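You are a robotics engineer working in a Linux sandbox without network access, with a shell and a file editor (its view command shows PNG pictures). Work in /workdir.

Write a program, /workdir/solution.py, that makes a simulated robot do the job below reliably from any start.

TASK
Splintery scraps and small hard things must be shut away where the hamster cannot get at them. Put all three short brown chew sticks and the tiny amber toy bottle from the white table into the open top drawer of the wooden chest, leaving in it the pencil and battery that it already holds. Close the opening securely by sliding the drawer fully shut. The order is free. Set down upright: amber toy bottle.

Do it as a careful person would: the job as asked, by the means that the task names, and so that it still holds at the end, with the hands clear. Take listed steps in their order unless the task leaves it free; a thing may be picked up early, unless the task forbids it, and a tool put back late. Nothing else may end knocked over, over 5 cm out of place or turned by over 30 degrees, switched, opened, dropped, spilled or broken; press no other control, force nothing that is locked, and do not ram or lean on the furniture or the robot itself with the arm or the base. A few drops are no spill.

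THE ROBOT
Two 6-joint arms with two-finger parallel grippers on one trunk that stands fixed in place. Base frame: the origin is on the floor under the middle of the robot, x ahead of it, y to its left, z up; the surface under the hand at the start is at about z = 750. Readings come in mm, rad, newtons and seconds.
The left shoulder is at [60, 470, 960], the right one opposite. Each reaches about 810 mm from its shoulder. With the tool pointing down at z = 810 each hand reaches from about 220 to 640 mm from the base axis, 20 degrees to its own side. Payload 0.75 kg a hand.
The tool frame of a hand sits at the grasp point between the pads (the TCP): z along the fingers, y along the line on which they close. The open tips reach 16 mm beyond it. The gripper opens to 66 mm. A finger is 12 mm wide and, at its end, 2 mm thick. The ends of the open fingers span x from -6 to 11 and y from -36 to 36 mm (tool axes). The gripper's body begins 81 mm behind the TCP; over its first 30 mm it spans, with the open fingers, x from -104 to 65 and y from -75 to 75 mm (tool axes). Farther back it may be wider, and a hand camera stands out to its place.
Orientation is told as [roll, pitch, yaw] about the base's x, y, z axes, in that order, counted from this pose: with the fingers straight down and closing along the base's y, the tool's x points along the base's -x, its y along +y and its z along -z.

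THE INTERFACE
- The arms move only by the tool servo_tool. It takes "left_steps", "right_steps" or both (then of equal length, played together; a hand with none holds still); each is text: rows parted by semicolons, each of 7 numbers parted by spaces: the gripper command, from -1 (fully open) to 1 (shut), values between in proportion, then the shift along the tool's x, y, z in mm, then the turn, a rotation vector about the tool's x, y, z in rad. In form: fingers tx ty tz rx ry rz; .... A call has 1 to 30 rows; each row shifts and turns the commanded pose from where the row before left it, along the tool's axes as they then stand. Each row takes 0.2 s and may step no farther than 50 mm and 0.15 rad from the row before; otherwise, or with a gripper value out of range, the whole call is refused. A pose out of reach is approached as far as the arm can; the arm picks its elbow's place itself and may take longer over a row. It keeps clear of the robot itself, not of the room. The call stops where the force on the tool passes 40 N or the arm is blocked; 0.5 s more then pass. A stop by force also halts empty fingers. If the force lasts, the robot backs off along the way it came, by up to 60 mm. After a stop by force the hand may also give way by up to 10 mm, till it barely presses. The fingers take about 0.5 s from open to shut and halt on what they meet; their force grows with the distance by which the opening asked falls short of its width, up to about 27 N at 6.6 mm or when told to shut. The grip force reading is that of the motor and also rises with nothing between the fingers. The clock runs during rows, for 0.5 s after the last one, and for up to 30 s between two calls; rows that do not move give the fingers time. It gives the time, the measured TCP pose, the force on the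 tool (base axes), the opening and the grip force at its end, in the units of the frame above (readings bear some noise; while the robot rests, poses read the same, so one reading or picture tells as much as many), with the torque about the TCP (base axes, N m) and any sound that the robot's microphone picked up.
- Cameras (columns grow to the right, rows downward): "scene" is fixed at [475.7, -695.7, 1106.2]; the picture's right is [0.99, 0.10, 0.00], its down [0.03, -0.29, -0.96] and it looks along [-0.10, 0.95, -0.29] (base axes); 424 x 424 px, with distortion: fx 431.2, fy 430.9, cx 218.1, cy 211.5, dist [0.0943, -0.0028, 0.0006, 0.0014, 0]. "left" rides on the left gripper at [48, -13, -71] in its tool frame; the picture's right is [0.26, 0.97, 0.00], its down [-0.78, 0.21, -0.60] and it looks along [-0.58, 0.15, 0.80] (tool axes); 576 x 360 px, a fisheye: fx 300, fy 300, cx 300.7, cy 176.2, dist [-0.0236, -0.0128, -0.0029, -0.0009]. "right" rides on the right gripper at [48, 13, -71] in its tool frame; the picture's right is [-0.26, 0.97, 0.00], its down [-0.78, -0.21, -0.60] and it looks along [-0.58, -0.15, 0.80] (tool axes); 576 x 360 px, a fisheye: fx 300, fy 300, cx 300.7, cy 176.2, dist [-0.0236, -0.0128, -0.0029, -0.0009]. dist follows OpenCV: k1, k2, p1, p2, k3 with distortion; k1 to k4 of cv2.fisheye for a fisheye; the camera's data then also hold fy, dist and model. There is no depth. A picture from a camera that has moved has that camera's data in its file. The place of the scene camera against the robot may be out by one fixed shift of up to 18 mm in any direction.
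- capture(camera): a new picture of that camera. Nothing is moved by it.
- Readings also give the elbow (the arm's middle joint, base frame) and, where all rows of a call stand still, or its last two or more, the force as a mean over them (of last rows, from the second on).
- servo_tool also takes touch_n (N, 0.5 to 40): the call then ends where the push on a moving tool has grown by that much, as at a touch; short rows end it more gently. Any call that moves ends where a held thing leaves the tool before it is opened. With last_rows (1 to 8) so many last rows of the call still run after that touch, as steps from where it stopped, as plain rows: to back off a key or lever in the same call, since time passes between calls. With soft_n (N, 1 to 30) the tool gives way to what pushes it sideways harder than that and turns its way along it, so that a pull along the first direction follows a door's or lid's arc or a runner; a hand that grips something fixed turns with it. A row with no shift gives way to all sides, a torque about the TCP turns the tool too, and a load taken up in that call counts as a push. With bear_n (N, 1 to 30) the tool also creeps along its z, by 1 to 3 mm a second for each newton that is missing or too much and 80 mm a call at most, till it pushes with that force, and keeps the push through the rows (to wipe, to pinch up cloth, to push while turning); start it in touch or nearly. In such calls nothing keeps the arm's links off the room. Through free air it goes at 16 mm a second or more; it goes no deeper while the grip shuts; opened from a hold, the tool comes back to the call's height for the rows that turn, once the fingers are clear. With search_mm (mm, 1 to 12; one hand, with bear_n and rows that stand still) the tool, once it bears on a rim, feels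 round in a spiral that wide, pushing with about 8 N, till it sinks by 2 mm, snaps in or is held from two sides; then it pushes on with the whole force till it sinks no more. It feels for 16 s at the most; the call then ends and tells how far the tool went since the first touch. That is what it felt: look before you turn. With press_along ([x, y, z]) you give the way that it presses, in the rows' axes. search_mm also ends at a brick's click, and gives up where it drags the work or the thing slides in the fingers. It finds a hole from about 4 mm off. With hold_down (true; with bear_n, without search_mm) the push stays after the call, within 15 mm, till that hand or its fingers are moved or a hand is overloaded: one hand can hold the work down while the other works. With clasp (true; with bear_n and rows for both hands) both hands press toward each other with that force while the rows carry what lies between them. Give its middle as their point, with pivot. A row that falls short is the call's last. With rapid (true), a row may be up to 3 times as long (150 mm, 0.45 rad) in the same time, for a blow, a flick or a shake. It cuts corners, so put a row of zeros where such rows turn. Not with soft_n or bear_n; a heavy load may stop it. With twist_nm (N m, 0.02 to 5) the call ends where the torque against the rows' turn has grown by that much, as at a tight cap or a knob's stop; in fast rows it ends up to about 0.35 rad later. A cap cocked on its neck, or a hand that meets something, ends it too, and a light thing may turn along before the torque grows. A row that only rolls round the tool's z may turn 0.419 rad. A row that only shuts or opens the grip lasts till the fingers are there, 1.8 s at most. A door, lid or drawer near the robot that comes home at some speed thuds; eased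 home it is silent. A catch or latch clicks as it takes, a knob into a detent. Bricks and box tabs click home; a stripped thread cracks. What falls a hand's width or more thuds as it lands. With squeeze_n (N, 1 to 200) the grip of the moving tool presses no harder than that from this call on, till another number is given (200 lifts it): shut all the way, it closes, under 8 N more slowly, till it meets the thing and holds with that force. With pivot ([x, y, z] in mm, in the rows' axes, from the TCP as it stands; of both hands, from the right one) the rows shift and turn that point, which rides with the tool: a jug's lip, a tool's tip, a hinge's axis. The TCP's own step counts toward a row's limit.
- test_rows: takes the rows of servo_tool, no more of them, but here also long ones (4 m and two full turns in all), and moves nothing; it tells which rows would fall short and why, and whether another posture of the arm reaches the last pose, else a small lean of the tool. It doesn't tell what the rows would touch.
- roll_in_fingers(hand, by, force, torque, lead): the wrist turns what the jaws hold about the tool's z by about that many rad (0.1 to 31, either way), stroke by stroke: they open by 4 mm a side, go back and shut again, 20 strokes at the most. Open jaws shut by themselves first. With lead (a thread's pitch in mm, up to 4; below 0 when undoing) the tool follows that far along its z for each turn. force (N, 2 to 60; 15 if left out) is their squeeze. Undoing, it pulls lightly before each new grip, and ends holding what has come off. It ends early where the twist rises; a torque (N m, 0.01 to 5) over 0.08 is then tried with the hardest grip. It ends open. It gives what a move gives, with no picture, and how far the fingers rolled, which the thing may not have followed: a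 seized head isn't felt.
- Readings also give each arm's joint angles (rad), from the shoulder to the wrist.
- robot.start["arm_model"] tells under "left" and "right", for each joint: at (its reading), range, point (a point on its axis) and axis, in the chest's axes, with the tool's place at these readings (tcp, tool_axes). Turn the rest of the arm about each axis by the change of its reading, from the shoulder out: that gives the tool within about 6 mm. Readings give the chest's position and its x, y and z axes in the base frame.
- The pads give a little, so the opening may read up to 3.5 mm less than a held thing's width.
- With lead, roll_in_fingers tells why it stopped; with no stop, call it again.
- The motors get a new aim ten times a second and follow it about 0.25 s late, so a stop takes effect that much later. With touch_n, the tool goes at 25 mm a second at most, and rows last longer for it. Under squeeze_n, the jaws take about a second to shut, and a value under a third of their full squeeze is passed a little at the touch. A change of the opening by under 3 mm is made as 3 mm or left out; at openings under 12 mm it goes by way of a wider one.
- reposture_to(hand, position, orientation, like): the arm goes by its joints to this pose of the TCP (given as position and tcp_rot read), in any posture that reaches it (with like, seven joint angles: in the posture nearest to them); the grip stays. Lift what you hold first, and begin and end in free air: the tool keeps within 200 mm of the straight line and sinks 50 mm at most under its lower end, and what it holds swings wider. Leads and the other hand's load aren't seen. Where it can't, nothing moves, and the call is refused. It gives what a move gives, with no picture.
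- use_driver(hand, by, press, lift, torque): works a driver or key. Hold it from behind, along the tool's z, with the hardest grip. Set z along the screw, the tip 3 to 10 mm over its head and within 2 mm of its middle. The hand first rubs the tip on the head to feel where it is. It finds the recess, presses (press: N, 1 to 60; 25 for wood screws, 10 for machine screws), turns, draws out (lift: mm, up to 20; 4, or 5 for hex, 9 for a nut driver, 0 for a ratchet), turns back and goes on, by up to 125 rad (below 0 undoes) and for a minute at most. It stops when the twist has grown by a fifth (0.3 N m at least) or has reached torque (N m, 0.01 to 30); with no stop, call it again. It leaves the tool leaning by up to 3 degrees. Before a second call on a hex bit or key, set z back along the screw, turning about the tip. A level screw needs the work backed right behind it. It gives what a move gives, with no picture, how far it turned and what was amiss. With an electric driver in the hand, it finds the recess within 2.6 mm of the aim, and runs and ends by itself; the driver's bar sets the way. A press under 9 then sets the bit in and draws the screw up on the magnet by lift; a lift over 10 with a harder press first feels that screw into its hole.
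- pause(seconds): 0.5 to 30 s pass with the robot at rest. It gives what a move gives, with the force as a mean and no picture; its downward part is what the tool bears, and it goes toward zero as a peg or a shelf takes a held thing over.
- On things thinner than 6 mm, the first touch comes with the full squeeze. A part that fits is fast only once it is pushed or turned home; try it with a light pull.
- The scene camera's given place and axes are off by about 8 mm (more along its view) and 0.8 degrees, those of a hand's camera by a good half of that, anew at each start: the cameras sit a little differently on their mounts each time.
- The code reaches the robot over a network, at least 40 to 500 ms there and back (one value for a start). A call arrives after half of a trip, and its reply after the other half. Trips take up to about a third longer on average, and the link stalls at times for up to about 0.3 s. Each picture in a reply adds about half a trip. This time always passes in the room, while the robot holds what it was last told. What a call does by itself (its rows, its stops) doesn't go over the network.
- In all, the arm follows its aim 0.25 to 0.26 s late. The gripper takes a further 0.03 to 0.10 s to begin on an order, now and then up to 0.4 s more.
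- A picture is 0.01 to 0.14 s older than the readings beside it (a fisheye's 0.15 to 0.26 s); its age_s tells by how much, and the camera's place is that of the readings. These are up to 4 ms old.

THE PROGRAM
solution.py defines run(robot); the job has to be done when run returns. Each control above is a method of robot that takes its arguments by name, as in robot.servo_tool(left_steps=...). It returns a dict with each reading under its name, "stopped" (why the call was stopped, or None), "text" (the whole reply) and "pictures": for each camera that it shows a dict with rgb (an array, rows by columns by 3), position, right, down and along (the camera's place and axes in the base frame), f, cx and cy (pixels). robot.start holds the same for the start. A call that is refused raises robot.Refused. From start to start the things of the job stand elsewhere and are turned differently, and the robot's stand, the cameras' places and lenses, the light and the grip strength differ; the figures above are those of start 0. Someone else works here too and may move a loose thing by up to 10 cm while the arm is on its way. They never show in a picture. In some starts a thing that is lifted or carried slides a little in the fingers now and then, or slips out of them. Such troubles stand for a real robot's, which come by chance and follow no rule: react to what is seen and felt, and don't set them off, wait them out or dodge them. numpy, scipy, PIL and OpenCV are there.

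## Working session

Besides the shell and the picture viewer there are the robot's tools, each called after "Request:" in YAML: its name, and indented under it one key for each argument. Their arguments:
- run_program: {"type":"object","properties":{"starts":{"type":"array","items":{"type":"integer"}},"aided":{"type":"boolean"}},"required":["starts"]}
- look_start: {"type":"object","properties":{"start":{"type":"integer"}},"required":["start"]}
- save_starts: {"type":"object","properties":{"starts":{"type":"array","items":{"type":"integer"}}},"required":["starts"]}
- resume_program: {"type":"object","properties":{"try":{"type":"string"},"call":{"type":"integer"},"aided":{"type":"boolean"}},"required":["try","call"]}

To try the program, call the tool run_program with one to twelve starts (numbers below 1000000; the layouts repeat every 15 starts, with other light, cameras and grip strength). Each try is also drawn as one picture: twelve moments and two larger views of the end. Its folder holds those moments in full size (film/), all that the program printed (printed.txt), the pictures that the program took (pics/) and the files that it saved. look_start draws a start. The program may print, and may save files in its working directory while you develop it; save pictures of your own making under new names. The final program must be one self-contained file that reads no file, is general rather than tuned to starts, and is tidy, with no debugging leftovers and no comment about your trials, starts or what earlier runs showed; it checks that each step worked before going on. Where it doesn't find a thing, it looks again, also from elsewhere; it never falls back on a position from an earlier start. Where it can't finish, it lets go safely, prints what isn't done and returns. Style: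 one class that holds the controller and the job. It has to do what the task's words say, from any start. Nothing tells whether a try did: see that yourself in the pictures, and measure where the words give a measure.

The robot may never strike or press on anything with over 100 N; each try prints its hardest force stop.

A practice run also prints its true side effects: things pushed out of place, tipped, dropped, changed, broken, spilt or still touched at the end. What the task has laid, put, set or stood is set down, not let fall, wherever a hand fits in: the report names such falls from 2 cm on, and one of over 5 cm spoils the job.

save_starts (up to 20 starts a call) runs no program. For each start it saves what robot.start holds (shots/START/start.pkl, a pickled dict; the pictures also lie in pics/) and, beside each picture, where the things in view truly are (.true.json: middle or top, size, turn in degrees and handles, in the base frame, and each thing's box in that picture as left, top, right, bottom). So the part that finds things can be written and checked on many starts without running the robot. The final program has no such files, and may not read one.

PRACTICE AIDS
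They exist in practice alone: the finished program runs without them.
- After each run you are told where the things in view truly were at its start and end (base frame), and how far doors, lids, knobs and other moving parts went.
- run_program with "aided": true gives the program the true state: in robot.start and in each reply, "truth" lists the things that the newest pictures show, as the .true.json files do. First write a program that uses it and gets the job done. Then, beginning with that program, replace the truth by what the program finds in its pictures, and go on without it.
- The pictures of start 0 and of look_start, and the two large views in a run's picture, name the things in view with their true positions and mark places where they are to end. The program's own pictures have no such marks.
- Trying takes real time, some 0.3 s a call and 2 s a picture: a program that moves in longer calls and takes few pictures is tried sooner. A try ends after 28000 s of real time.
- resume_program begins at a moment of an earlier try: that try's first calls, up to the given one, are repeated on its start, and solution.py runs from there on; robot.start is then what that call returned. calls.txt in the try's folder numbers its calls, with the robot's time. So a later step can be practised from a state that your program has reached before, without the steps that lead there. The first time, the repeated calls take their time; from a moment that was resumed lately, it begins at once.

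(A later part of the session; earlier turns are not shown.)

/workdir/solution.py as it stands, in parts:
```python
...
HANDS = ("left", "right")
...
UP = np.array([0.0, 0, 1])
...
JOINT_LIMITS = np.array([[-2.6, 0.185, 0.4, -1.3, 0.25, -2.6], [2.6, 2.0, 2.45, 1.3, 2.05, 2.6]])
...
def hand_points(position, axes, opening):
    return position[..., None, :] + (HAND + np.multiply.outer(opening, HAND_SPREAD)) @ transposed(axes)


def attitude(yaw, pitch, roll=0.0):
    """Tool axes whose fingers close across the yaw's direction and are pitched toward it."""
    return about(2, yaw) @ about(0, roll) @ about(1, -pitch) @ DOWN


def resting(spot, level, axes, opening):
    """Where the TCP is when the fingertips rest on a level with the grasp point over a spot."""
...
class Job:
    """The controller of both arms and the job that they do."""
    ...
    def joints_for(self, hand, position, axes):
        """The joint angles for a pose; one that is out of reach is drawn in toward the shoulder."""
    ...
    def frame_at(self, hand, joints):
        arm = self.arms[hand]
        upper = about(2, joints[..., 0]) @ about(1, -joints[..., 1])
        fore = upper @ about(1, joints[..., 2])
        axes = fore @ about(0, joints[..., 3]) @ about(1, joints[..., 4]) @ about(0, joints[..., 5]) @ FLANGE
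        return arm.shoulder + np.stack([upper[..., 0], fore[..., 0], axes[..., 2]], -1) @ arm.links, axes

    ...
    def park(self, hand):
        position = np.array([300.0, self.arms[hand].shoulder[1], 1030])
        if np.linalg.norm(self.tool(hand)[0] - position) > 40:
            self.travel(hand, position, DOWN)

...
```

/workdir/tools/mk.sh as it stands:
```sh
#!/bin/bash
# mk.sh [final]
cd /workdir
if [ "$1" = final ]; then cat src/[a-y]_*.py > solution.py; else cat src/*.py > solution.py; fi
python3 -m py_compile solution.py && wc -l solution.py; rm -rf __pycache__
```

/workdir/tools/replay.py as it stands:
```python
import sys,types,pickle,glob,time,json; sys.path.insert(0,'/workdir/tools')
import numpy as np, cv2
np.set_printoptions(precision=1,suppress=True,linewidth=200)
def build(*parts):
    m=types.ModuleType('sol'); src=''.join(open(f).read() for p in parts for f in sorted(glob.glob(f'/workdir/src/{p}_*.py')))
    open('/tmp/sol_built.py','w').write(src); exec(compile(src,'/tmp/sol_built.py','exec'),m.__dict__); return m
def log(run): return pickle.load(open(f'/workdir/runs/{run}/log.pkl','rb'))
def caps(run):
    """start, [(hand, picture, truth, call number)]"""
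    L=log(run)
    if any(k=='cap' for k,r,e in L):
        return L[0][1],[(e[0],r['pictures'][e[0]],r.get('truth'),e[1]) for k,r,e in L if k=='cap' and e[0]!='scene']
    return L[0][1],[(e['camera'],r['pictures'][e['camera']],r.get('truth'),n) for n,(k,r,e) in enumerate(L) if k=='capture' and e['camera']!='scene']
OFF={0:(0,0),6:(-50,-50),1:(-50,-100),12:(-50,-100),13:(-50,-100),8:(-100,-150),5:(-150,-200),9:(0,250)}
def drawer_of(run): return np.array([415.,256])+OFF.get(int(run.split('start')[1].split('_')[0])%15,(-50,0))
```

View /workdir/runs/013_start8/film.png

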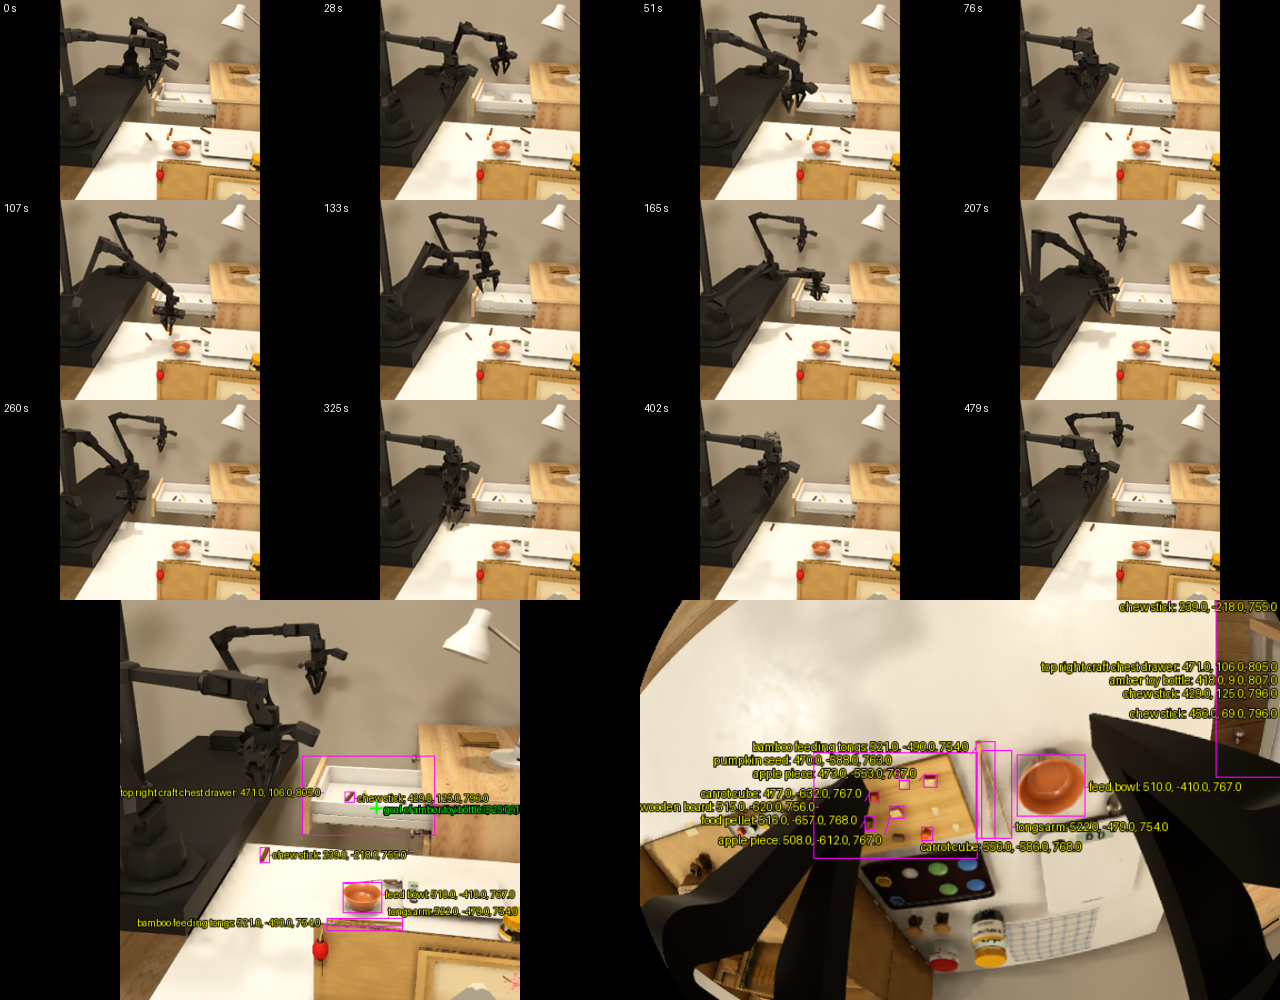

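```bash
cd /workdir
python3 - <<'E'
import sys; sys.path.insert(0,'tools')
from replay import *
L=log('013_start8'); last=None
for n,(k,r,e) in enumerate(L):
    d=[t['now'] for t in r.get('truth') or [] if t['name']=='top right craft chest drawer']
    if d and d[0]!=last: print(n,d[0],end='; '); last=d[0]
E
cat src/[a-g]_*.py > solution.py; cat >> solution.py <<'E'

def run(robot):
    import pickle
    j = Job(robot); rng = np.random.default_rng(0); out = []
    for hand in HANDS: j.park(hand)
    for hand, count in (("left", 350), ("right", 150)):
        n = 0
        while n < count:
            axes = attitude(rng.uniform(0, 6.283), np.radians(rng.uniform(-30, 45)), np.radians(rng.uniform(-10, 10)))
            p = resting(np.array([rng.uniform(170, 330), rng.uniform(-450, 300)]), "table", axes, 36) + UP * rng.choice([0, 0, 40, 100])
            q = j.joints_for(hand, p, axes)
            if not ((q > JOINT_LIMITS[0]) & (q < JOINT_LIMITS[1])).all(): continue
            pts = hand_points(p, axes, 36.0); d = np.hypot(np.maximum(pts[:, 0] - 150, 0), np.maximum(pts[:, 2] - 895, 0)).min()
            if not 0 < d < 70: continue
            n += 1
            P, R = j.arms[hand].command; rows = []
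            top = j.joints_for(hand, np.r_[p[:2], 1000], axes); q0 = j.joints_for(hand, P, R)
            for pp, RR in [j.frame_at(hand, q0 + f * (top - q0)) for f in (.33, .66, 1)] + [(p, axes)]:
                rows.append(np.r_[0, (pp - P) @ R, Rotation.from_matrix(R.T @ RR).as_rotvec()]); P, R = pp, RR
            try: r = robot.test_rows(**{hand + "_steps": ";".join(" ".join("%.5f" % v for v in row) for row in rows)})["text"]
            except robot.Refused as e: r = "REFUSED " + str(e)
            out.append((hand, p, axes, q, r))
    pickle.dump(out, open("tests.pkl", "wb"))
E
```

```text
0 340.0; 88 338.8; 131 337.8; 
```

Request:
run_program:
  starts: [0]
  aided: true

```text
start 0: the program ran to its end; ended at 168 s after 502 calls; force stops 0; side effects: none; picture: runs/014_start0/film.png
truly, at the start (base frame, mm): chew stick middle [430.0, -114.0, 755.0], turned 6.0 degrees; top right craft chest drawer inside top [623.0, 256.0, 790.0], turned -90.0 degrees; chew stick middle [577.0, -101.0, 755.0], turned 4.0 degrees; chew stick middle [567.0, -25.0, 755.0], turned 152.0 degrees; amber toy bottle middle [483.0, -168.0, 766.0], turned -9.0 degrees; top right craft chest drawer middle [569.0, 256.0, 805.0], slid to 340.0 (shut 0.0, open 343.0); pencil middle [594.0, 259.0, 794.0], turned -73.0 degrees; aa battery middle [695.0, 244.0, 797.0], turned -70.0 degrees; feed bowl middle [610.0, -260.0, 767.0], turned -90.0 degrees; teaspoon middle [630.0, -170.0, 757.0], turned 5.0 degrees; bamboo feeding tongs middle [621.0, -340.0, 754.0], turned -90.0 degrees; tongs arm middle [622.0, -329.0, 754.0], turned to -0.0 degrees (shut 0.0, open 8.0)
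truly, at the end (base frame, mm): chew stick middle [430.0, -114.0, 755.0], turned 6.0 degrees; top right craft chest drawer inside top [623.0, 256.0, 790.0], turned -90.0 degrees; chew stick middle [577.0, -101.0, 755.0], turned 4.0 degrees; chew stick middle [567.0, -25.0, 755.0], turned 152.0 degrees; amber toy bottle middle [483.0, -168.0, 766.0], turned -9.0 degrees; top right craft chest drawer middle [569.0, 256.0, 805.0], slid to 340.0 (shut 0.0, open 343.0); carrot cube middle [577.0, -482.0, 767.0], turned 73.0 degrees; food pellet middle [575.0, -530.0, 768.0], turned -87.0 degrees; apple piece middle [573.0, -403.0, 767.0], turned 72.0 degrees; apple piece middle [608.0, -462.0, 767.0], turned -84.0 degrees; broccoli floret middle [608.0, -539.0, 768.0], turned -59.0 degrees; food pellet middle [616.0, -507.0, 768.0], turned -34.0 degrees; wooden board middle [615.0, -470.0, 756.0], turned -88.0 degrees; carrot mini sushi middle [585.0, -654.0, 765.0], turned -56.0 degrees; bamboo feeding tongs middle [621.0, -340.0, 754.0], turned -90.0 degrees; pencil middle [594.0, 259.0, 794.0], turned -73.0 degrees
truly, parts that move: top right craft chest drawer slides from 0 (shut) to 343 (open) mm: 340 at the start, 340 to 340 on the way, 340 at the end; tongs arm turns from 0 (shut) to 8 (open) degrees: -0 at the start, -0 to -0 on the way, -0 at the end
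```

```bash
cd /workdir; ls; cat tools/mk.sh; cat src/a_head.py src/b_arm.py
```

```text
exp.py
pics
runs
shots
solution.py
src
start0
tools
view
#!/bin/bash
# mk.sh [final]
cd /workdir
if [ "$1" = final ]; then cat src/[a-y]_*.py > solution.py; else cat src/*.py > solution.py; fi
python3 -m py_compile solution.py && wc -l solution.py; rm -rf __pycache__
"""Puts the chew sticks and the toy bottle into the open drawer and slides it shut.

Lengths are in mm and angles in rad, in the base frame unless told otherwise.
A frame is a pair (position, axes); the axes are the columns of a matrix.
"""
import itertools
from contextlib import suppress
from types import SimpleNamespace

import cv2
import numpy as np
from scipy.linalg import block_diag
from scipy.spatial.transform import Rotation

HANDS = ("left", "right")
WANTED = {"bottle": 1, "stick": 3}

# The room. The drawer's own frame lies at the middle of its front face, x pointing inward.
LEVELS = {"table": 750.0, "drawer": 790.0}
PANEL_TOP, RIM_TOP, KNOB_TOP, CHEST_TOP, STAND_TOP = 874.0, 848.0, 832.0, 898.0, 895.0
STAND_FRONT = 150.0
PANEL_THICKNESS, PANEL_HALF_WIDTH, KNOB = 18.0, 192.0, 30.0
INSIDE_FRONT, INSIDE_HALF_WIDTH, WALL = 31.0, 150.0, 12.0
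CHEST_OVERHANG, CHEST_HALF_WIDTH = 13.0, 206.0
TABLE_FRONT, TABLE_SIDE = -145.0, -256.0
# Where to look for things, in the drawer's frame.
SEARCH = {"table": [(60, -390), (-60, -350), (200, -380), (40, -520), (-80, -500), (200, -560)],
          "drawer": [(125, 55), (125, -55), (220, 0)]}

# The map on which pictures are laid out.
CELL = 2.0
GRID = np.stack(np.meshgrid(np.arange(60, 900, CELL), np.arange(-700, 760, CELL), indexing="ij"), -1)

# The arms.
UP = np.array([0.0, 0, 1])
DOWN = np.diag([-1.0, 1.0, -1.0])
FLANGE = np.array([[0.0, 0, 1], [0, 1, 0], [-1, 0, 0]])
TIP = 16.0
WIDE = 66.0
TIP_CORNERS = np.array([[8.7, -33.2, TIP], [8.7, 33.2, TIP]])
GRASP_POINT = np.array([4.0, 0, TIP - 7])
HAND_BLOCKS = [((-30, -76, -111), (30, 76, -81)), ((38, -25, -90), (66, 25, -62)),
               ((-105, -26, -140), (-40, 26, -85)), ((-38, -38, -240), (38, 38, -130))]
JOINT_LIMITS = np.array([[-2.6, 0.185, 0.4, -1.3, 0.25, -2.6], [2.6, 2.0, 2.45, 1.3, 2.05, 2.6]])
FRICTION_LAG = np.array([2.5, 14, 7, 3, 6, 6]) / 1000
SQUEEZE = 16.0
# What is unknown of an arm: its six joint offsets, its camera's shift and its camera's turn.
ARM_SPREAD = np.r_[np.radians([1.5, 1, 1, 3, 2, 1.5]), [4] * 3, np.radians([0.6] * 3)]
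ARM_DRIFT = np.r_[[0.001] * 6, [0] * 6]

# The hand's attitudes that a plan chooses from; the pitches are in degrees.
PITCHES = np.arange(-40, 46, 5)
YAWS = np.radians(np.arange(0, 360, 15))
# A fallen bottle is stood up by pitching the hand, one way or the other as its neck points ahead or back.
RAISING_PITCHES = [(-35, 45), (45, -40)]
# Gaps round the hand (sideways, below) and what it costs a plan to have something within each.
GAPS, GAP_COSTS = [(3, 3), (10, 8), (20, 14)], np.array([40.0, 3, 1])
RELAY_COST = 3.0


class Setback(Exception):
    """A step did not go as it should."""


def among(thing, things):
    return any(other is thing for other in things)


def rotation(vector):
    vector = np.asarray(vector, float)
    return Rotation.from_rotvec(vector.reshape(-1, 3)).as_matrix().reshape(vector.shape + (3,))


def about(axis, angle):
    return rotation(np.multiply.outer(angle, np.eye(3)[axis]))


def transposed(axes):
    return np.swapaxes(axes, -1, -2)


def placed(points, pose, height=0.0):
    """Points of a body that stands at pose (x, y, yaw) on the given height."""
    return np.asarray(points) @ about(2, pose[2]).T + [pose[0], pose[1], height]


def relative(points, pose):
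    """Points on the map, told in the frame of a pose (x, y, yaw)."""
    return (np.asarray(points)[..., :2] - pose[:2]) @ about(2, pose[2])[:2, :2]


def prism(rings, sides):
    """Corners of a body of revolution about z, from pairs of radius and height."""
    turn = (np.arange(sides) + 0.5) * 2 * np.pi / sides
    return np.vstack([np.c_[r * np.cos(turn), r * np.sin(turn), np.full(sides, z)] for r, z in rings])


def laid(points, radius):
    """An upright body laid along x, resting on its side."""
    return (points - [0, 0, np.ptp(points[:, 2]) / 2]) @ about(1, np.pi / 2).T + [0, 0, radius]


def rounded_box(half, radius):
    """Corners of a box with rounded edges that rests on z = 0."""
    ways = np.array(list(itertools.product((0, 1), repeat=3))[1:])
    corner = np.subtract(half, radius) + radius * ways / np.linalg.norm(ways, axis=1, keepdims=True)
    return np.vstack([corner * signs for signs in itertools.product((-1, 1), repeat=3)]) + [0, 0, half[2]]


# A shape has corners, key points by which it is followed, and limits for its hue and warmth.
BOTTLE = prism([(5.2, 0), (5.8, 2), (5.8, 17), (2.7, 33)], 16)
SHAPES = {
    "stick": SimpleNamespace(kind="stick", corners=rounded_box([35, 5.5, 5.5], 3.2), hue=(0.39, 0.545), warmth=0.2,
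                             keys=np.array([[-35, 0, 5.5], [35, 0, 5.5]])),
    "bottle": SimpleNamespace(kind="bottle", corners=BOTTLE, hue=(0.485, 0.68), warmth=0.38,
                              keys=np.array([[0, 0, 12.0]])),
    "fallen bottle": SimpleNamespace(kind="bottle", corners=laid(BOTTLE, 5.8), hue=(0.485, 0.68), warmth=0.38,
                                     keys=np.array([[-16.5, 0, 5.8], [16.5, 0, 5.8]])),
}


def block(low, high):
    """Points all over the surface of a box."""
    ticks = [np.linspace(a, b, int((b - a) / 32) + 2) for a, b in zip(low, high)]
    points = np.array(list(itertools.product(*ticks)))
    return points[((points == low) | (points == high)).any(1)]


FINGER = np.array([[x, y, TIP - s] for s in (0, 10, 22, 38, 58, 75)
                   for x in (max(1 - 0.45 * s, -30), 9 + 0.25 * s) for y in (0, min(2 + 0.55 * s, 33))])
HAND = np.vstack([FINGER, FINGER * [1, -1, 1]] + [block(*corners) for corners in HAND_BLOCKS])
HAND_SPREAD = np.outer(np.repeat([0.5, -0.5, 0], [len(FINGER), len(FINGER), len(HAND) - 2 * len(FINGER)]), [0, 1, 0])


def hand_points(position, axes, opening):
    return position[..., None, :] + (HAND + np.multiply.outer(opening, HAND_SPREAD)) @ transposed(axes)


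def attitude(yaw, pitch, roll=0.0):
    """Tool axes whose fingers close across the yaw's direction and are pitched toward it."""
    return about(2, yaw) @ about(0, roll) @ about(1, -pitch) @ DOWN


def resting(spot, level, axes, opening):
    """Where the TCP is when the fingertips rest on a level with the grasp point over a spot."""
    rise = axes[..., 2, :]
    lowest = np.minimum(rise[..., 0], 9 * rise[..., 0]) - np.abs(rise[..., 1]) * (opening / 2 + 1) + rise[..., 2] * TIP
    position = spot @ np.eye(2, 3) - axes @ GRASP_POINT
    position[..., 2] = LEVELS[level] - lowest
    return position


def disc(radius):
    return cv2.getStructuringElement(cv2.MORPH_ELLIPSE, (2 * round(radius / CELL) + 1,) * 2)


def project(lens, points):
    """Pixels of points that are given in a fisheye camera's frame."""
    radius = np.hypot(points[..., 0], points[..., 1]) + 1e-9
    angle = np.minimum(np.arctan2(radius, points[..., 2]), 1.4)
    scale = angle * np.polyval(np.r_[lens["dist"][::-1], 1], angle ** 2) / radius
    return points[..., :2] * scale[..., None] * [lens["f"], lens["fy"]] + [lens["cx"], lens["cy"]]


def pixels_of(view, points):
    return project(view.lens, (points - view.position) @ view.axes)


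def sampled(image, pixels):
    """The image's values at a table of pixels; zero outside it."""
    return cv2.remap(np.asarray(image, np.float32), pixels.astype(np.float32), None, cv2.INTER_LINEAR)


def cell_of(point):
    index = np.rint((np.asarray(point)[..., :2] - GRID[0, 0]) / CELL).astype(int)
    return tuple(np.moveaxis(np.clip(index, 0, np.subtract(GRID.shape[:2], 1)), -1, 0))


def mean_along(layer, lines, yaw):
    """For each cell, the layer's mean along lines (x0, y0, x1, y1) that are turned by yaw about it."""
    ends = np.reshape(lines, (-1, 2)) @ about(2, yaw)[:2, :2].T / CELL
    half = int(np.abs(ends).max()) + 2
    kernel = np.zeros((2 * half + 1,) * 2, np.float32)
    for start, end in ends.reshape(-1, 2, 2):
        index = np.rint(np.linspace(start, end, int(2 * np.linalg.norm(end - start)) + 1)).astype(int) + half
        np.add.at(kernel, tuple(index.T), 1)
    return cv2.filter2D(layer, -1, kernel / kernel.sum(), borderType=cv2.BORDER_CONSTANT)


def outline_of(corners):
    return [np.r_[a, b] for a, b in zip(corners, np.roll(corners, 1, axis=0))]


def slopes(function, values, free):
    """A function's value and its derivatives by the free ones of its arguments."""
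    value = function(values)
    jacobian = np.zeros((len(value), len(values)))
    for index in free:
        nudged = values.copy()
        nudged[index] += 1e-4
        jacobian[:, index] = (function(nudged) - value) / 1e-4
    return value, jacobian


def updated(estimate, misfit, free, noise):
    """One iterated Kalman update of (values, covariance), and how surprising the measurement was."""
    prior, covariance = estimate
    values = prior
    for _ in range(3):
        error, jacobian = slopes(misfit, values, free)
        innovation = jacobian @ (values - prior) - error
        weight = np.linalg.inv(jacobian @ covariance @ jacobian.T + noise ** 2 * np.eye(len(error)))
        gain = covariance @ jacobian.T @ weight
        values = prior + gain @ innovation
    covariance = covariance - gain @ jacobian @ covariance
    return (values, (covariance + covariance.T) / 2), innovation @ weight @ innovation


class Job:
    """The controller of both arms and the job that they do."""

    def __init__(self, robot):
        self.robot = robot
        self.readings = robot.start
        self.arms = {hand: self.describe_arm(hand) for hand in HANDS}
        self.estimate = (np.zeros(24), np.diag(np.tile(ARM_SPREAD, 2) ** 2))
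        for hand in HANDS:
            self.view_of(hand, robot.start["pictures"][hand])
        self.things = []
        self.drawer = None
        self.clear = {level: np.zeros(GRID.shape[:2], bool) for level in LEVELS}

    # Kinematics. Joints: heading, rise, elbow bend, forearm roll, wrist pitch, tool roll.

    def describe_arm(self, hand):
        start = self.robot.start
        model = start["arm_model"][hand]
        points = np.array([model["point"][1], model["point"][3], model["point"][5], model["tcp"]])
        position, axes = self.read_frame(hand)
        picture = start["pictures"][hand]
        return SimpleNamespace(
            shoulder=points[0] + start["chest position"],
            links=np.linalg.norm(np.diff(points, axis=0), axis=1),
            mount=((picture["position"] - position) @ axes, axes.T @ self.picture_axes(picture)),
            errors=np.arange(12) + 12 * HANDS.index(hand),
            command=(position, axes), ways=np.zeros(6), opening=WIDE, blacks=[], tips_seen=False)

    @staticmethod
    def picture_axes(picture):
        return np.array([picture["right"], picture["down"], picture["along"]]).T

    def read_frame(self, hand):
        turn = Rotation.from_euler("xyz", self.readings[hand + "_tcp_rot"]).as_matrix()
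        return np.array(self.readings[hand + "_position"]), turn @ DOWN

    def joints_for(self, hand, position, axes):
        """The joint angles for a pose; one that is out of reach is drawn in toward the shoulder."""
        arm = self.arms[hand]
        upper, fore, tool = arm.links
        x, y, z = np.moveaxis(position - tool * axes[..., 2] - arm.shoulder, -1, 0)
        bend = np.arccos(np.clip((x * x + y * y + z * z - upper ** 2 - fore ** 2) / (2 * upper * fore), -1, 0.96))
        heading = np.arctan2(y, x)
        rise = np.arctan2(z, np.hypot(x, y)) + np.arctan2(fore * np.sin(bend), upper + fore * np.cos(bend))
        wrist = transposed(about(2, heading) @ about(1, bend - rise)) @ axes @ FLANGE.T
        return np.stack([heading, rise, bend, np.arctan2(wrist[..., 1, 0], -wrist[..., 2, 0]),
                         np.arccos(np.clip(wrist[..., 0, 0], -1, 1)),
                         np.arctan2(wrist[..., 0, 1], wrist[..., 0, 2])], -1)

    def frame_at(self, hand, joints):
        arm = self.arms[hand]
        upper = about(2, joints[..., 0]) @ about(1, -joints[..., 1])
        fore = upper @ about(1, joints[..., 2])
        axes = fore @ about(0, joints[..., 3]) @ about(1, joints[..., 4]) @ about(0, joints[..., 5]) @ FLANGE
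        return arm.shoulder + np.stack([upper[..., 0], fore[..., 0], axes[..., 2]], -1) @ arm.links, axes

    def mount(self, hand, values):
        """The camera's frame in the tool frame."""
        arm = self.arms[hand]
        errors = values[arm.errors]
        return arm.mount[0] + errors[6:9], rotation(errors[9:]) @ arm.mount[1]

    def camera(self, view, values):
        """Where the camera of a view truly was, if the arms' errors are these values."""
        position, axes = self.frame_at(view.hand, view.joints + values[self.arms[view.hand].errors[:6]])
        shift, turn = self.mount(view.hand, values)
        return position + axes @ shift, axes @ turn
```

```bash
cd /workdir; cat src/c_see.py
```

```text
    # Seeing.

    def view_of(self, hand, picture):
        """A hand camera's picture, white-balanced and sorted into what each pixel shows."""
        arm = self.arms[hand]
        axes = self.picture_axes(picture) @ np.linalg.inv(arm.mount[1])
        view = SimpleNamespace(hand=hand, lens=picture,
                               joints=self.joints_for(hand, picture["position"] - axes @ arm.mount[0], axes))
        image = cv2.GaussianBlur(picture["rgb"].astype(np.float32), (0, 0), 0.7)
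        low, high = image.min(2), image.max(2)
        bright = np.percentile(low, 95)
        white = (low > 0.55 * bright) & (high < 250) & (low > 0.6 * high)
        if white.sum() > 500:
            cast = np.median(image[white], axis=0)
            image *= cast.mean() / cast
        red, green, view.blue = image.transpose(2, 0, 1)
        low, high = image.min(2), image.max(2)
        hue = (green - view.blue) / np.maximum(red - view.blue, 1)
        view.warmth = (red - view.blue) / (red + view.blue + 20)
        view.brown = (view.warmth > 0.2) & (hue > 0.3) & (hue < 0.72)
        view.plain = (high - low < 0.13 * (high + low + 20)) & (low > 0.17 * bright)
        view.hue, view.light = hue, high / bright
        # The fingers are what is black in picture after picture.
        arm.blacks = arm.blacks[-7:] + [(view.light < 0.4) & (view.warmth < 0.24)]
        view.fingers = cv2.morphologyEx((np.mean(arm.blacks, 0) > 0.7).astype(np.uint8), cv2.MORPH_OPEN, np.ones((3, 3)))
        view.open = cv2.dilate(view.fingers, np.ones((5, 5))) == 0
        return view

    def see_fingertips(self, view):
        """Finds how the camera sits on the hand from the corners of the open fingertips, once."""
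        arm = self.arms[view.hand]

        def expected(values):
            shift, turn = self.mount(view.hand, values)
            return project(view.lens, (TIP_CORNERS - shift) @ turn)

        count, parts, stats, _ = cv2.connectedComponentsWithStats(view.fingers)
        pixels = np.argwhere((parts > 0) & (stats[:, cv2.CC_STAT_AREA] > 5000)[parts])[:, ::-1]
        corners = []
        for inward, guess in zip((0.6, -0.6), expected(self.estimate[0])):
            near = pixels[np.linalg.norm(pixels - guess, axis=1) < 70]
            if not len(near):
                return
            u, v = near[np.argmax(near @ [inward, -1])]
            if np.linalg.norm([u, v] - guess) > 60 or (view.light[v - 10:v + 11, u - 10:u + 11] > 0.45).mean() < 0.6:
                return
            corners.append([u, v])
        estimate, surprise = updated(self.estimate, lambda values: (expected(values) - corners).ravel(), arm.errors, 1.5)
        if surprise < 30:
            self.estimate, arm.tips_seen = estimate, True

    def laid_out(self, view, height, *images, slant=1.6):
        """Images as they lie on the map at a height; the first result tells where the view reaches."""
        points = np.dstack([GRID, np.full(GRID.shape[:2], height)])
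        pixels = pixels_of(view, points)
        seen = sampled(view.open, pixels) > 0.99
        seen &= np.linalg.norm(GRID - view.position[:2], axis=2) < slant * (view.position[2] - height)
        return [seen] + [sampled(image, pixels) for image in images]

    def outline(self, view, corners):
        """Weights that mix a convex body's corners into points along its outline, and the outward normals."""
        pixels = pixels_of(view, corners)
        rays = corners - view.position
        flat = rays / (rays @ rays.mean(0))[:, None] @ np.linalg.svd(rays.mean(0)[None])[2][1:].T
        ring = cv2.convexHull((1e5 * flat).astype(np.float32), returnPoints=False)[:, 0]
        ring = np.r_[ring, ring[0]]
        way = np.r_[0, np.cumsum(np.linalg.norm(np.diff(pixels[ring], axis=0), axis=1))]
        step, part = np.divmod(np.interp((np.arange(56) + 0.5) / 56 * way[-1], way, np.arange(len(ring))), 1)
        first, second = (np.eye(len(corners))[ring[step.astype(int) + k]] for k in (0, 1))
        mix = first + part[:, None] * (second - first)
        on_edge = pixels_of(view, mix @ corners)
        normals = (pixels_of(view, (mix + 0.01 * (second - first)) @ corners) - on_edge) @ [[0, 1], [-1, 0]]
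        normals *= np.sign(np.sum(normals * (on_edge - on_edge.mean(0)), axis=1))[:, None]
        return mix, normals / (np.linalg.norm(normals, axis=1, keepdims=True) + 1e-12)

    def edges(self, view, pixels, normals, reach):
        """How far along the normals the picture turns from brown to plain, and where it does so at all."""
        steps = np.arange(-np.ceil(reach) - 3, np.ceil(reach) + 3.1, 0.5)
        line = pixels[:, None] + steps[:, None] * normals[:, None]
        blue, warmth, light, free = (sampled(image, line) for image in (view.blue, view.warmth, view.light, view.open))
        rise = (blue[:, 8:-4] - blue[:, 4:-8]) / (blue[:, 8:-4] + blue[:, 4:-8] + 120)
        inside = np.maximum(warmth, 0.5 - 1.5 * light)
        score = rise * np.clip((inside[:, 2:-10] - warmth[:, 12:] - 0.05) / 0.15, 0, 1) * (free[:, 12:] > 0.99)
        best = score.argmax(1)
        near = score ** 2 * (np.abs(np.arange(score.shape[1]) - best[:, None]) <= 2) + 1e-12
        return near @ steps[6:-6] / near.sum(1), score.max(1) > 0.04

    def fit_shape(self, view, shape, level, guess):
        """Fits a shape's outline to the picture, beginning at guess (x, y, yaw)."""
        corners, keys = SHAPES[shape].corners, SHAPES[shape].keys
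        ray = placed(keys.mean(0), guess, LEVELS[level]) - view.position
        scale = view.lens["f"] / np.linalg.norm(ray)

        def body(points, values):
            return placed(points, values, LEVELS[level]) + values[3] * ray

        values = np.r_[guess, 0, 0]
        spread = np.diag([20, 20, 0.5, 0.12, 0.7]) ** 2
        for reach in (7, 5, 3, 2, 2):
            mix, normals = self.outline(view, body(corners, values))
            pixels = pixels_of(view, body(mix @ corners, values))
            offsets, found = self.edges(view, pixels, normals, max(reach * scale, 2.5))
            tolerance = max(1.0, 0.8 * scale)
            trust = found / np.hypot(1, (offsets - values[4]) / (tolerance * max(reach - 1, 1)))

            def misfit(trial):
                moved = pixels_of(view, body(mix @ corners, trial)) - pixels
                return trust * (np.sum(moved * normals, axis=1) + trial[4] - offsets)

            good = found & (np.abs(offsets - values[4]) < tolerance)
            values = updated((np.r_[values[:3], 0, 0], spread), misfit, range(5), 0.8)[0][0]
        along = (mix @ corners)[:, 0]
        ends = min(found[along < along.min() + 3].mean(), found[along > along.max() - 3].mean())
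        inner = pixels_of(view, body(0.5 * (corners + keys.mean(0)), values))[None]
        hue, warmth = (np.median(sampled(image, inner)) for image in (view.hue, view.warmth))
        centre = body(keys.mean(0), values) - view.position
        sound = (good.mean() > 0.65 and ends > 0.55 and abs(values[3]) < 0.27 and abs(values[4]) < 2
                 and SHAPES[shape].hue[0] < hue < SHAPES[shape].hue[1] and warmth > SHAPES[shape].warmth)
        error = np.where(found, np.minimum(np.abs(offsets - values[4]) / tolerance, 1.5), 1.5)
        return SimpleNamespace(
            shape=shape, kind=SHAPES[shape].kind, level=level, sound=sound, sighted=0, setbacks=0,
            pose=np.r_[(view.position + centre * ray[2] / centre[2])[:2], values[2]],
            pixels=pixels_of(view, body(keys, values)), noise=0.5 + 0.3 * scale,
            flaw=error.mean() + 4 * values[3] ** 2)

    def level_maps(self, view, level):
        """Which cells of a level a view shows, which of them brown and which plain."""
        height = LEVELS[level] + 6
        seen, brown, plain = self.laid_out(view, height, view.brown, view.plain)
        if self.drawer is None:
            seen &= level == "table"
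        else:
            # A line of sight has to go in through the drawer's opening, or to pass the drawer by.
            for passing in (height, PANEL_TOP):
                part = (view.position[2] - passing) / (view.position[2] - height)
                x, y = np.moveaxis(relative(view.position[:2] + part * (GRID - view.position[:2]), self.drawer.pose), -1, 0)
                if level == "drawer":
                    seen &= (x > INSIDE_FRONT) & (x < self.drawer.travel - CHEST_OVERHANG) & (abs(y) < INSIDE_HALF_WIDTH)
                else:
                    seen &= (x < -10) | (abs(y) > PANEL_HALF_WIDTH)
        return seen, brown * seen, plain * seen

    def sightings(self, view, level):
        """The sticks and bottles that a view shows on a level."""
        seen, brown, plain = self.level_maps(view, level)
        if seen.sum() < 500:
            return []

        def peaks(core, surround, yaws, least):
            scores = np.array([mean_along(brown, core, yaw) + mean_along(plain, surround, yaw) - 1 for yaw in yaws])
            best = cv2.GaussianBlur(scores.max(0), (0, 0), 1)
            cells = np.argwhere((best > least) & (best == cv2.dilate(best, np.ones((15, 15)))))
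            return [np.r_[GRID[i, j], yaws[scores[:, i, j].argmax()]] for i, j in cells]

        found = []

        def taken(pose):
            return any(abs(relative(pose, other.pose)[1]) < 9
                       and abs(relative(pose, other.pose)[0]) < SHAPES[other.shape].corners[:, 0].max() + 4
                       for other in found)

        def keep_best(trials):
            fits = [fit for fit in (self.fit_shape(view, shape, level, pose) for shape, pose in trials) if fit.sound]
            if fits:
                best = min(fits, key=lambda fit: fit.flaw + 0.12 * (fit.shape == "fallen bottle"))
                if not taken(best.pose):
                    found.append(best)

        for pose in peaks([[-28, -2, 28, -2], [-28, 2, 28, 2]], outline_of([[-47, -15], [47, -15], [47, 15], [-47, 15]]),
                          np.arange(18) * np.pi / 18, 0.45):
            keep_best([("stick", pose)])
        amber = self.laid_out(view, LEVELS[level] + 6, (view.warmth > 0.33) & (view.hue > 0.46))[1] * brown
        for pose in peaks(outline_of(prism([(3, 0)], 6)[:, :2]), outline_of(prism([(22, 0)], 12)[:, :2]), [0.0], 0.5):
            i, j = cell_of(pose)
            blob = np.argwhere(amber[max(i - 11, 0):i + 12, max(j - 11, 0):j + 12] > 0.5) * CELL
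            if len(blob) < 12 or taken(pose):
                continue
            way = np.linalg.eigh(np.cov(blob.T))[1][:, 1]
            middle = GRID[max(i - 11, 0), max(j - 11, 0)] + blob.mean(0)
            keep_best([("bottle", pose)] + [("fallen bottle", np.r_[middle, np.arctan2(way[1], way[0]) + turn])
                                            for turn in (0, np.pi)])
        return found

    # Keeping track. The estimate holds both arms' errors, then x, y and yaw of each thing.

    def keep_things(self, keep):
        slots = np.r_[np.arange(24), [24 + 3 * k + i for k, kept in enumerate(keep) if kept for i in range(3)]].astype(int)
        self.estimate = (self.estimate[0][slots], self.estimate[1][np.ix_(slots, slots)])
        self.things = list(itertools.compress(self.things, keep))
        for thing, pose in zip(self.things, self.estimate[0][24:].reshape(-1, 3)):
            thing.pose = pose

    def forget(self, thing):
        self.keep_things([other is not thing for other in self.things])

    def recognise(self, view, found):
        """Takes each sighting as a known thing, a new one or a mistake, whichever fits best with the others."""
        errors, known = self.arms[view.hand].errors, len(self.things)
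        values = np.concatenate([self.estimate[0]] + [sighting.pose for sighting in found])
        spread = np.r_[np.zeros(24), np.tile([0.3, 0.3, 0.005], known), np.tile([60, 60, 0.5], len(found))]
        spread[errors] = ARM_DRIFT
        covariance = np.pad(self.estimate[1], (0, 3 * len(found))) + np.diag(spread ** 2)
        self.things += found

        def matched(estimate, sighting, k):
            slots = np.arange(3) + 24 + 3 * k
            keys = SHAPES[sighting.shape].keys
            if sighting.shape == "stick" and np.cos(estimate[0][slots[2]] - sighting.pose[2]) < 0:
                keys = keys[::-1]

            def misfit(trial):
                position, axes = self.camera(view, trial)
                points = placed(keys, trial[slots], LEVELS[sighting.level])
                return (project(view.lens, (points - position) @ axes) - sighting.pixels).ravel()

            return updated(estimate, misfit, np.r_[errors, slots], sighting.noise)

        stories = [(0.0, (values, covariance), [])]
        for new, sighting in enumerate(found, known):
            alike = [k for k, thing in enumerate(self.things[:known])
                     if (thing.shape, thing.level) == (sighting.shape, sighting.level)
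                     and np.linalg.norm((thing.pose - sighting.pose)[:2]) < 110]
            longer = []
            for cost, estimate, used in stories:
                longer.append((cost + 45, estimate, used))
                for k in set(alike + [new]) - set(used):
                    better, surprise = matched(estimate, sighting, k)
                    longer.append((cost + surprise + 22 * (k == new), better, used + [k]))
            stories = sorted(longer, key=lambda story: story[0])[:3]
        _, self.estimate, used = stories[0]
        view.things = [self.things[k] for k in used]
        for thing in view.things:
            thing.sighted += 1
        self.keep_things([k < known or k in used for k in range(len(self.things))])

    def map_view(self, view):
        """Enters where a view shows nothing but known things, and tells which are no longer where they were."""
        view.position, view.axes = self.camera(view, self.estimate[0])
        known = np.zeros(view.open.shape, np.uint8)
        for thing in view.things:
            corners = SHAPES[thing.shape].corners
            corners = placed(corners + 5 * np.sign(corners - corners.mean(0)), thing.pose, LEVELS[thing.level])
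            cv2.fillConvexPoly(known, cv2.convexHull(pixels_of(view, corners).astype(np.int32)), 1)
        gone = []
        for level, clear in self.clear.items():
            seen, _, plain = self.level_maps(view, level)
            clear[seen] = (plain + self.laid_out(view, LEVELS[level] + 6, known)[1])[seen] > 0.5
            if level == "table" and self.drawer:
                x, y = np.moveaxis(relative(GRID, self.drawer.pose), -1, 0)
                clear &= (x > TABLE_FRONT) & (y < TABLE_SIDE)
            for thing in self.things:
                if thing.level == level and not among(thing, view.things):
                    body = cell_of(placed(0.7 * SHAPES[thing.shape].corners, thing.pose))
                    empty = seen[cell_of(thing.pose)] and plain[body].mean() > 0.45
                    if empty or any(other.kind == thing.kind and np.linalg.norm((other.pose - thing.pose)[:2]) < 25
                                    and other.level == level for other in view.things):
                        gone.append(thing)
        return gone

    def look(self, hand):
        """Takes a picture from where the hand is and brings what is known up to date."""
        view = self.view_of(hand, self.robot.capture(camera=hand)["pictures"][hand])
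        if not self.arms[hand].tips_seen:
            self.see_fingertips(view)
        view.position, view.axes = self.camera(view, self.estimate[0])
        self.recognise(view, [sighting for level in LEVELS for sighting in self.sightings(view, level)])
        for thing in self.map_view(view):
            self.forget(thing)
        return view

    def locate_drawer(self, views):
        """Finds the drawer by the top edges of its front panel and side walls, and how far in the chest begins."""
        slope = []
        for view in views:
            view.position, view.axes = self.camera(view, self.estimate[0])
            layers = {}
            for height, brightness in ((RIM_TOP, 1), (PANEL_TOP, 1), (CHEST_TOP - 18, -1)):
                white = brightness * np.log(view.blue + 25) - 3 * view.warmth
                seen, layer = self.laid_out(view, height, white, slant=2.0)
                rise = np.dstack(np.gradient(cv2.GaussianBlur(layer, (0, 0), 0.8)))
                rise /= np.linalg.norm(rise, axis=2, keepdims=True) + 0.06
                layers[height] = rise * cv2.erode(seen.astype(np.uint8), np.ones((5, 5)))[..., None]
            slope.append(layers)

        def edge(height, yaw, inward, lines, blur):
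            way = (about(2, yaw)[:2, :2] @ inward).astype(np.float32)
            layer = np.mean([layers[height] @ way for layers in slope], 0)
            layer = cv2.GaussianBlur(cv2.dilate(layer, np.ones((blur, blur))), (0, 0), 0.8)
            return mean_along(layer, lines, yaw)

        def fit(yaw, blur):
            side = INSIDE_HALF_WIDTH + WALL
            edges = [edge(PANEL_TOP, yaw, [1, 0], [[x, -side, x, side] for x in (0, PANEL_THICKNESS)], blur),
                     edge(RIM_TOP, yaw, [0, -1], [INSIDE_FRONT, side, 220, side], blur),
                     edge(RIM_TOP, yaw, [0, 1], [INSIDE_FRONT, -side, 220, -side], blur)]
            score = np.prod([np.maximum(one, 0) + 0.1 for one in edges], 0) ** (1 / 3) - 0.1
            cell = np.unravel_index(score.argmax(), score.shape)
            return score[cell], np.r_[GRID[cell], yaw]

        score, pose = max((fit(yaw, 3) for yaw in np.radians(np.arange(-20, 21, 2))), key=lambda pair: pair[0])
        pose = max((fit(pose[2] + turn, 1) for turn in np.radians(np.arange(-2, 2.1, 0.5))), key=lambda pair: pair[0])[1]
        depths = np.arange(200.0, 380.0)
        chest = edge(CHEST_TOP - 18, pose[2], [-1, 0], [0, -120, 0, 120], 1)
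        chest = chest[cell_of(placed(np.outer(depths, [1, 0, 0]), pose))]
        return SimpleNamespace(pose=pose, travel=depths[chest.argmax()] + CHEST_OVERHANG, score=score, chest=chest.max())
```

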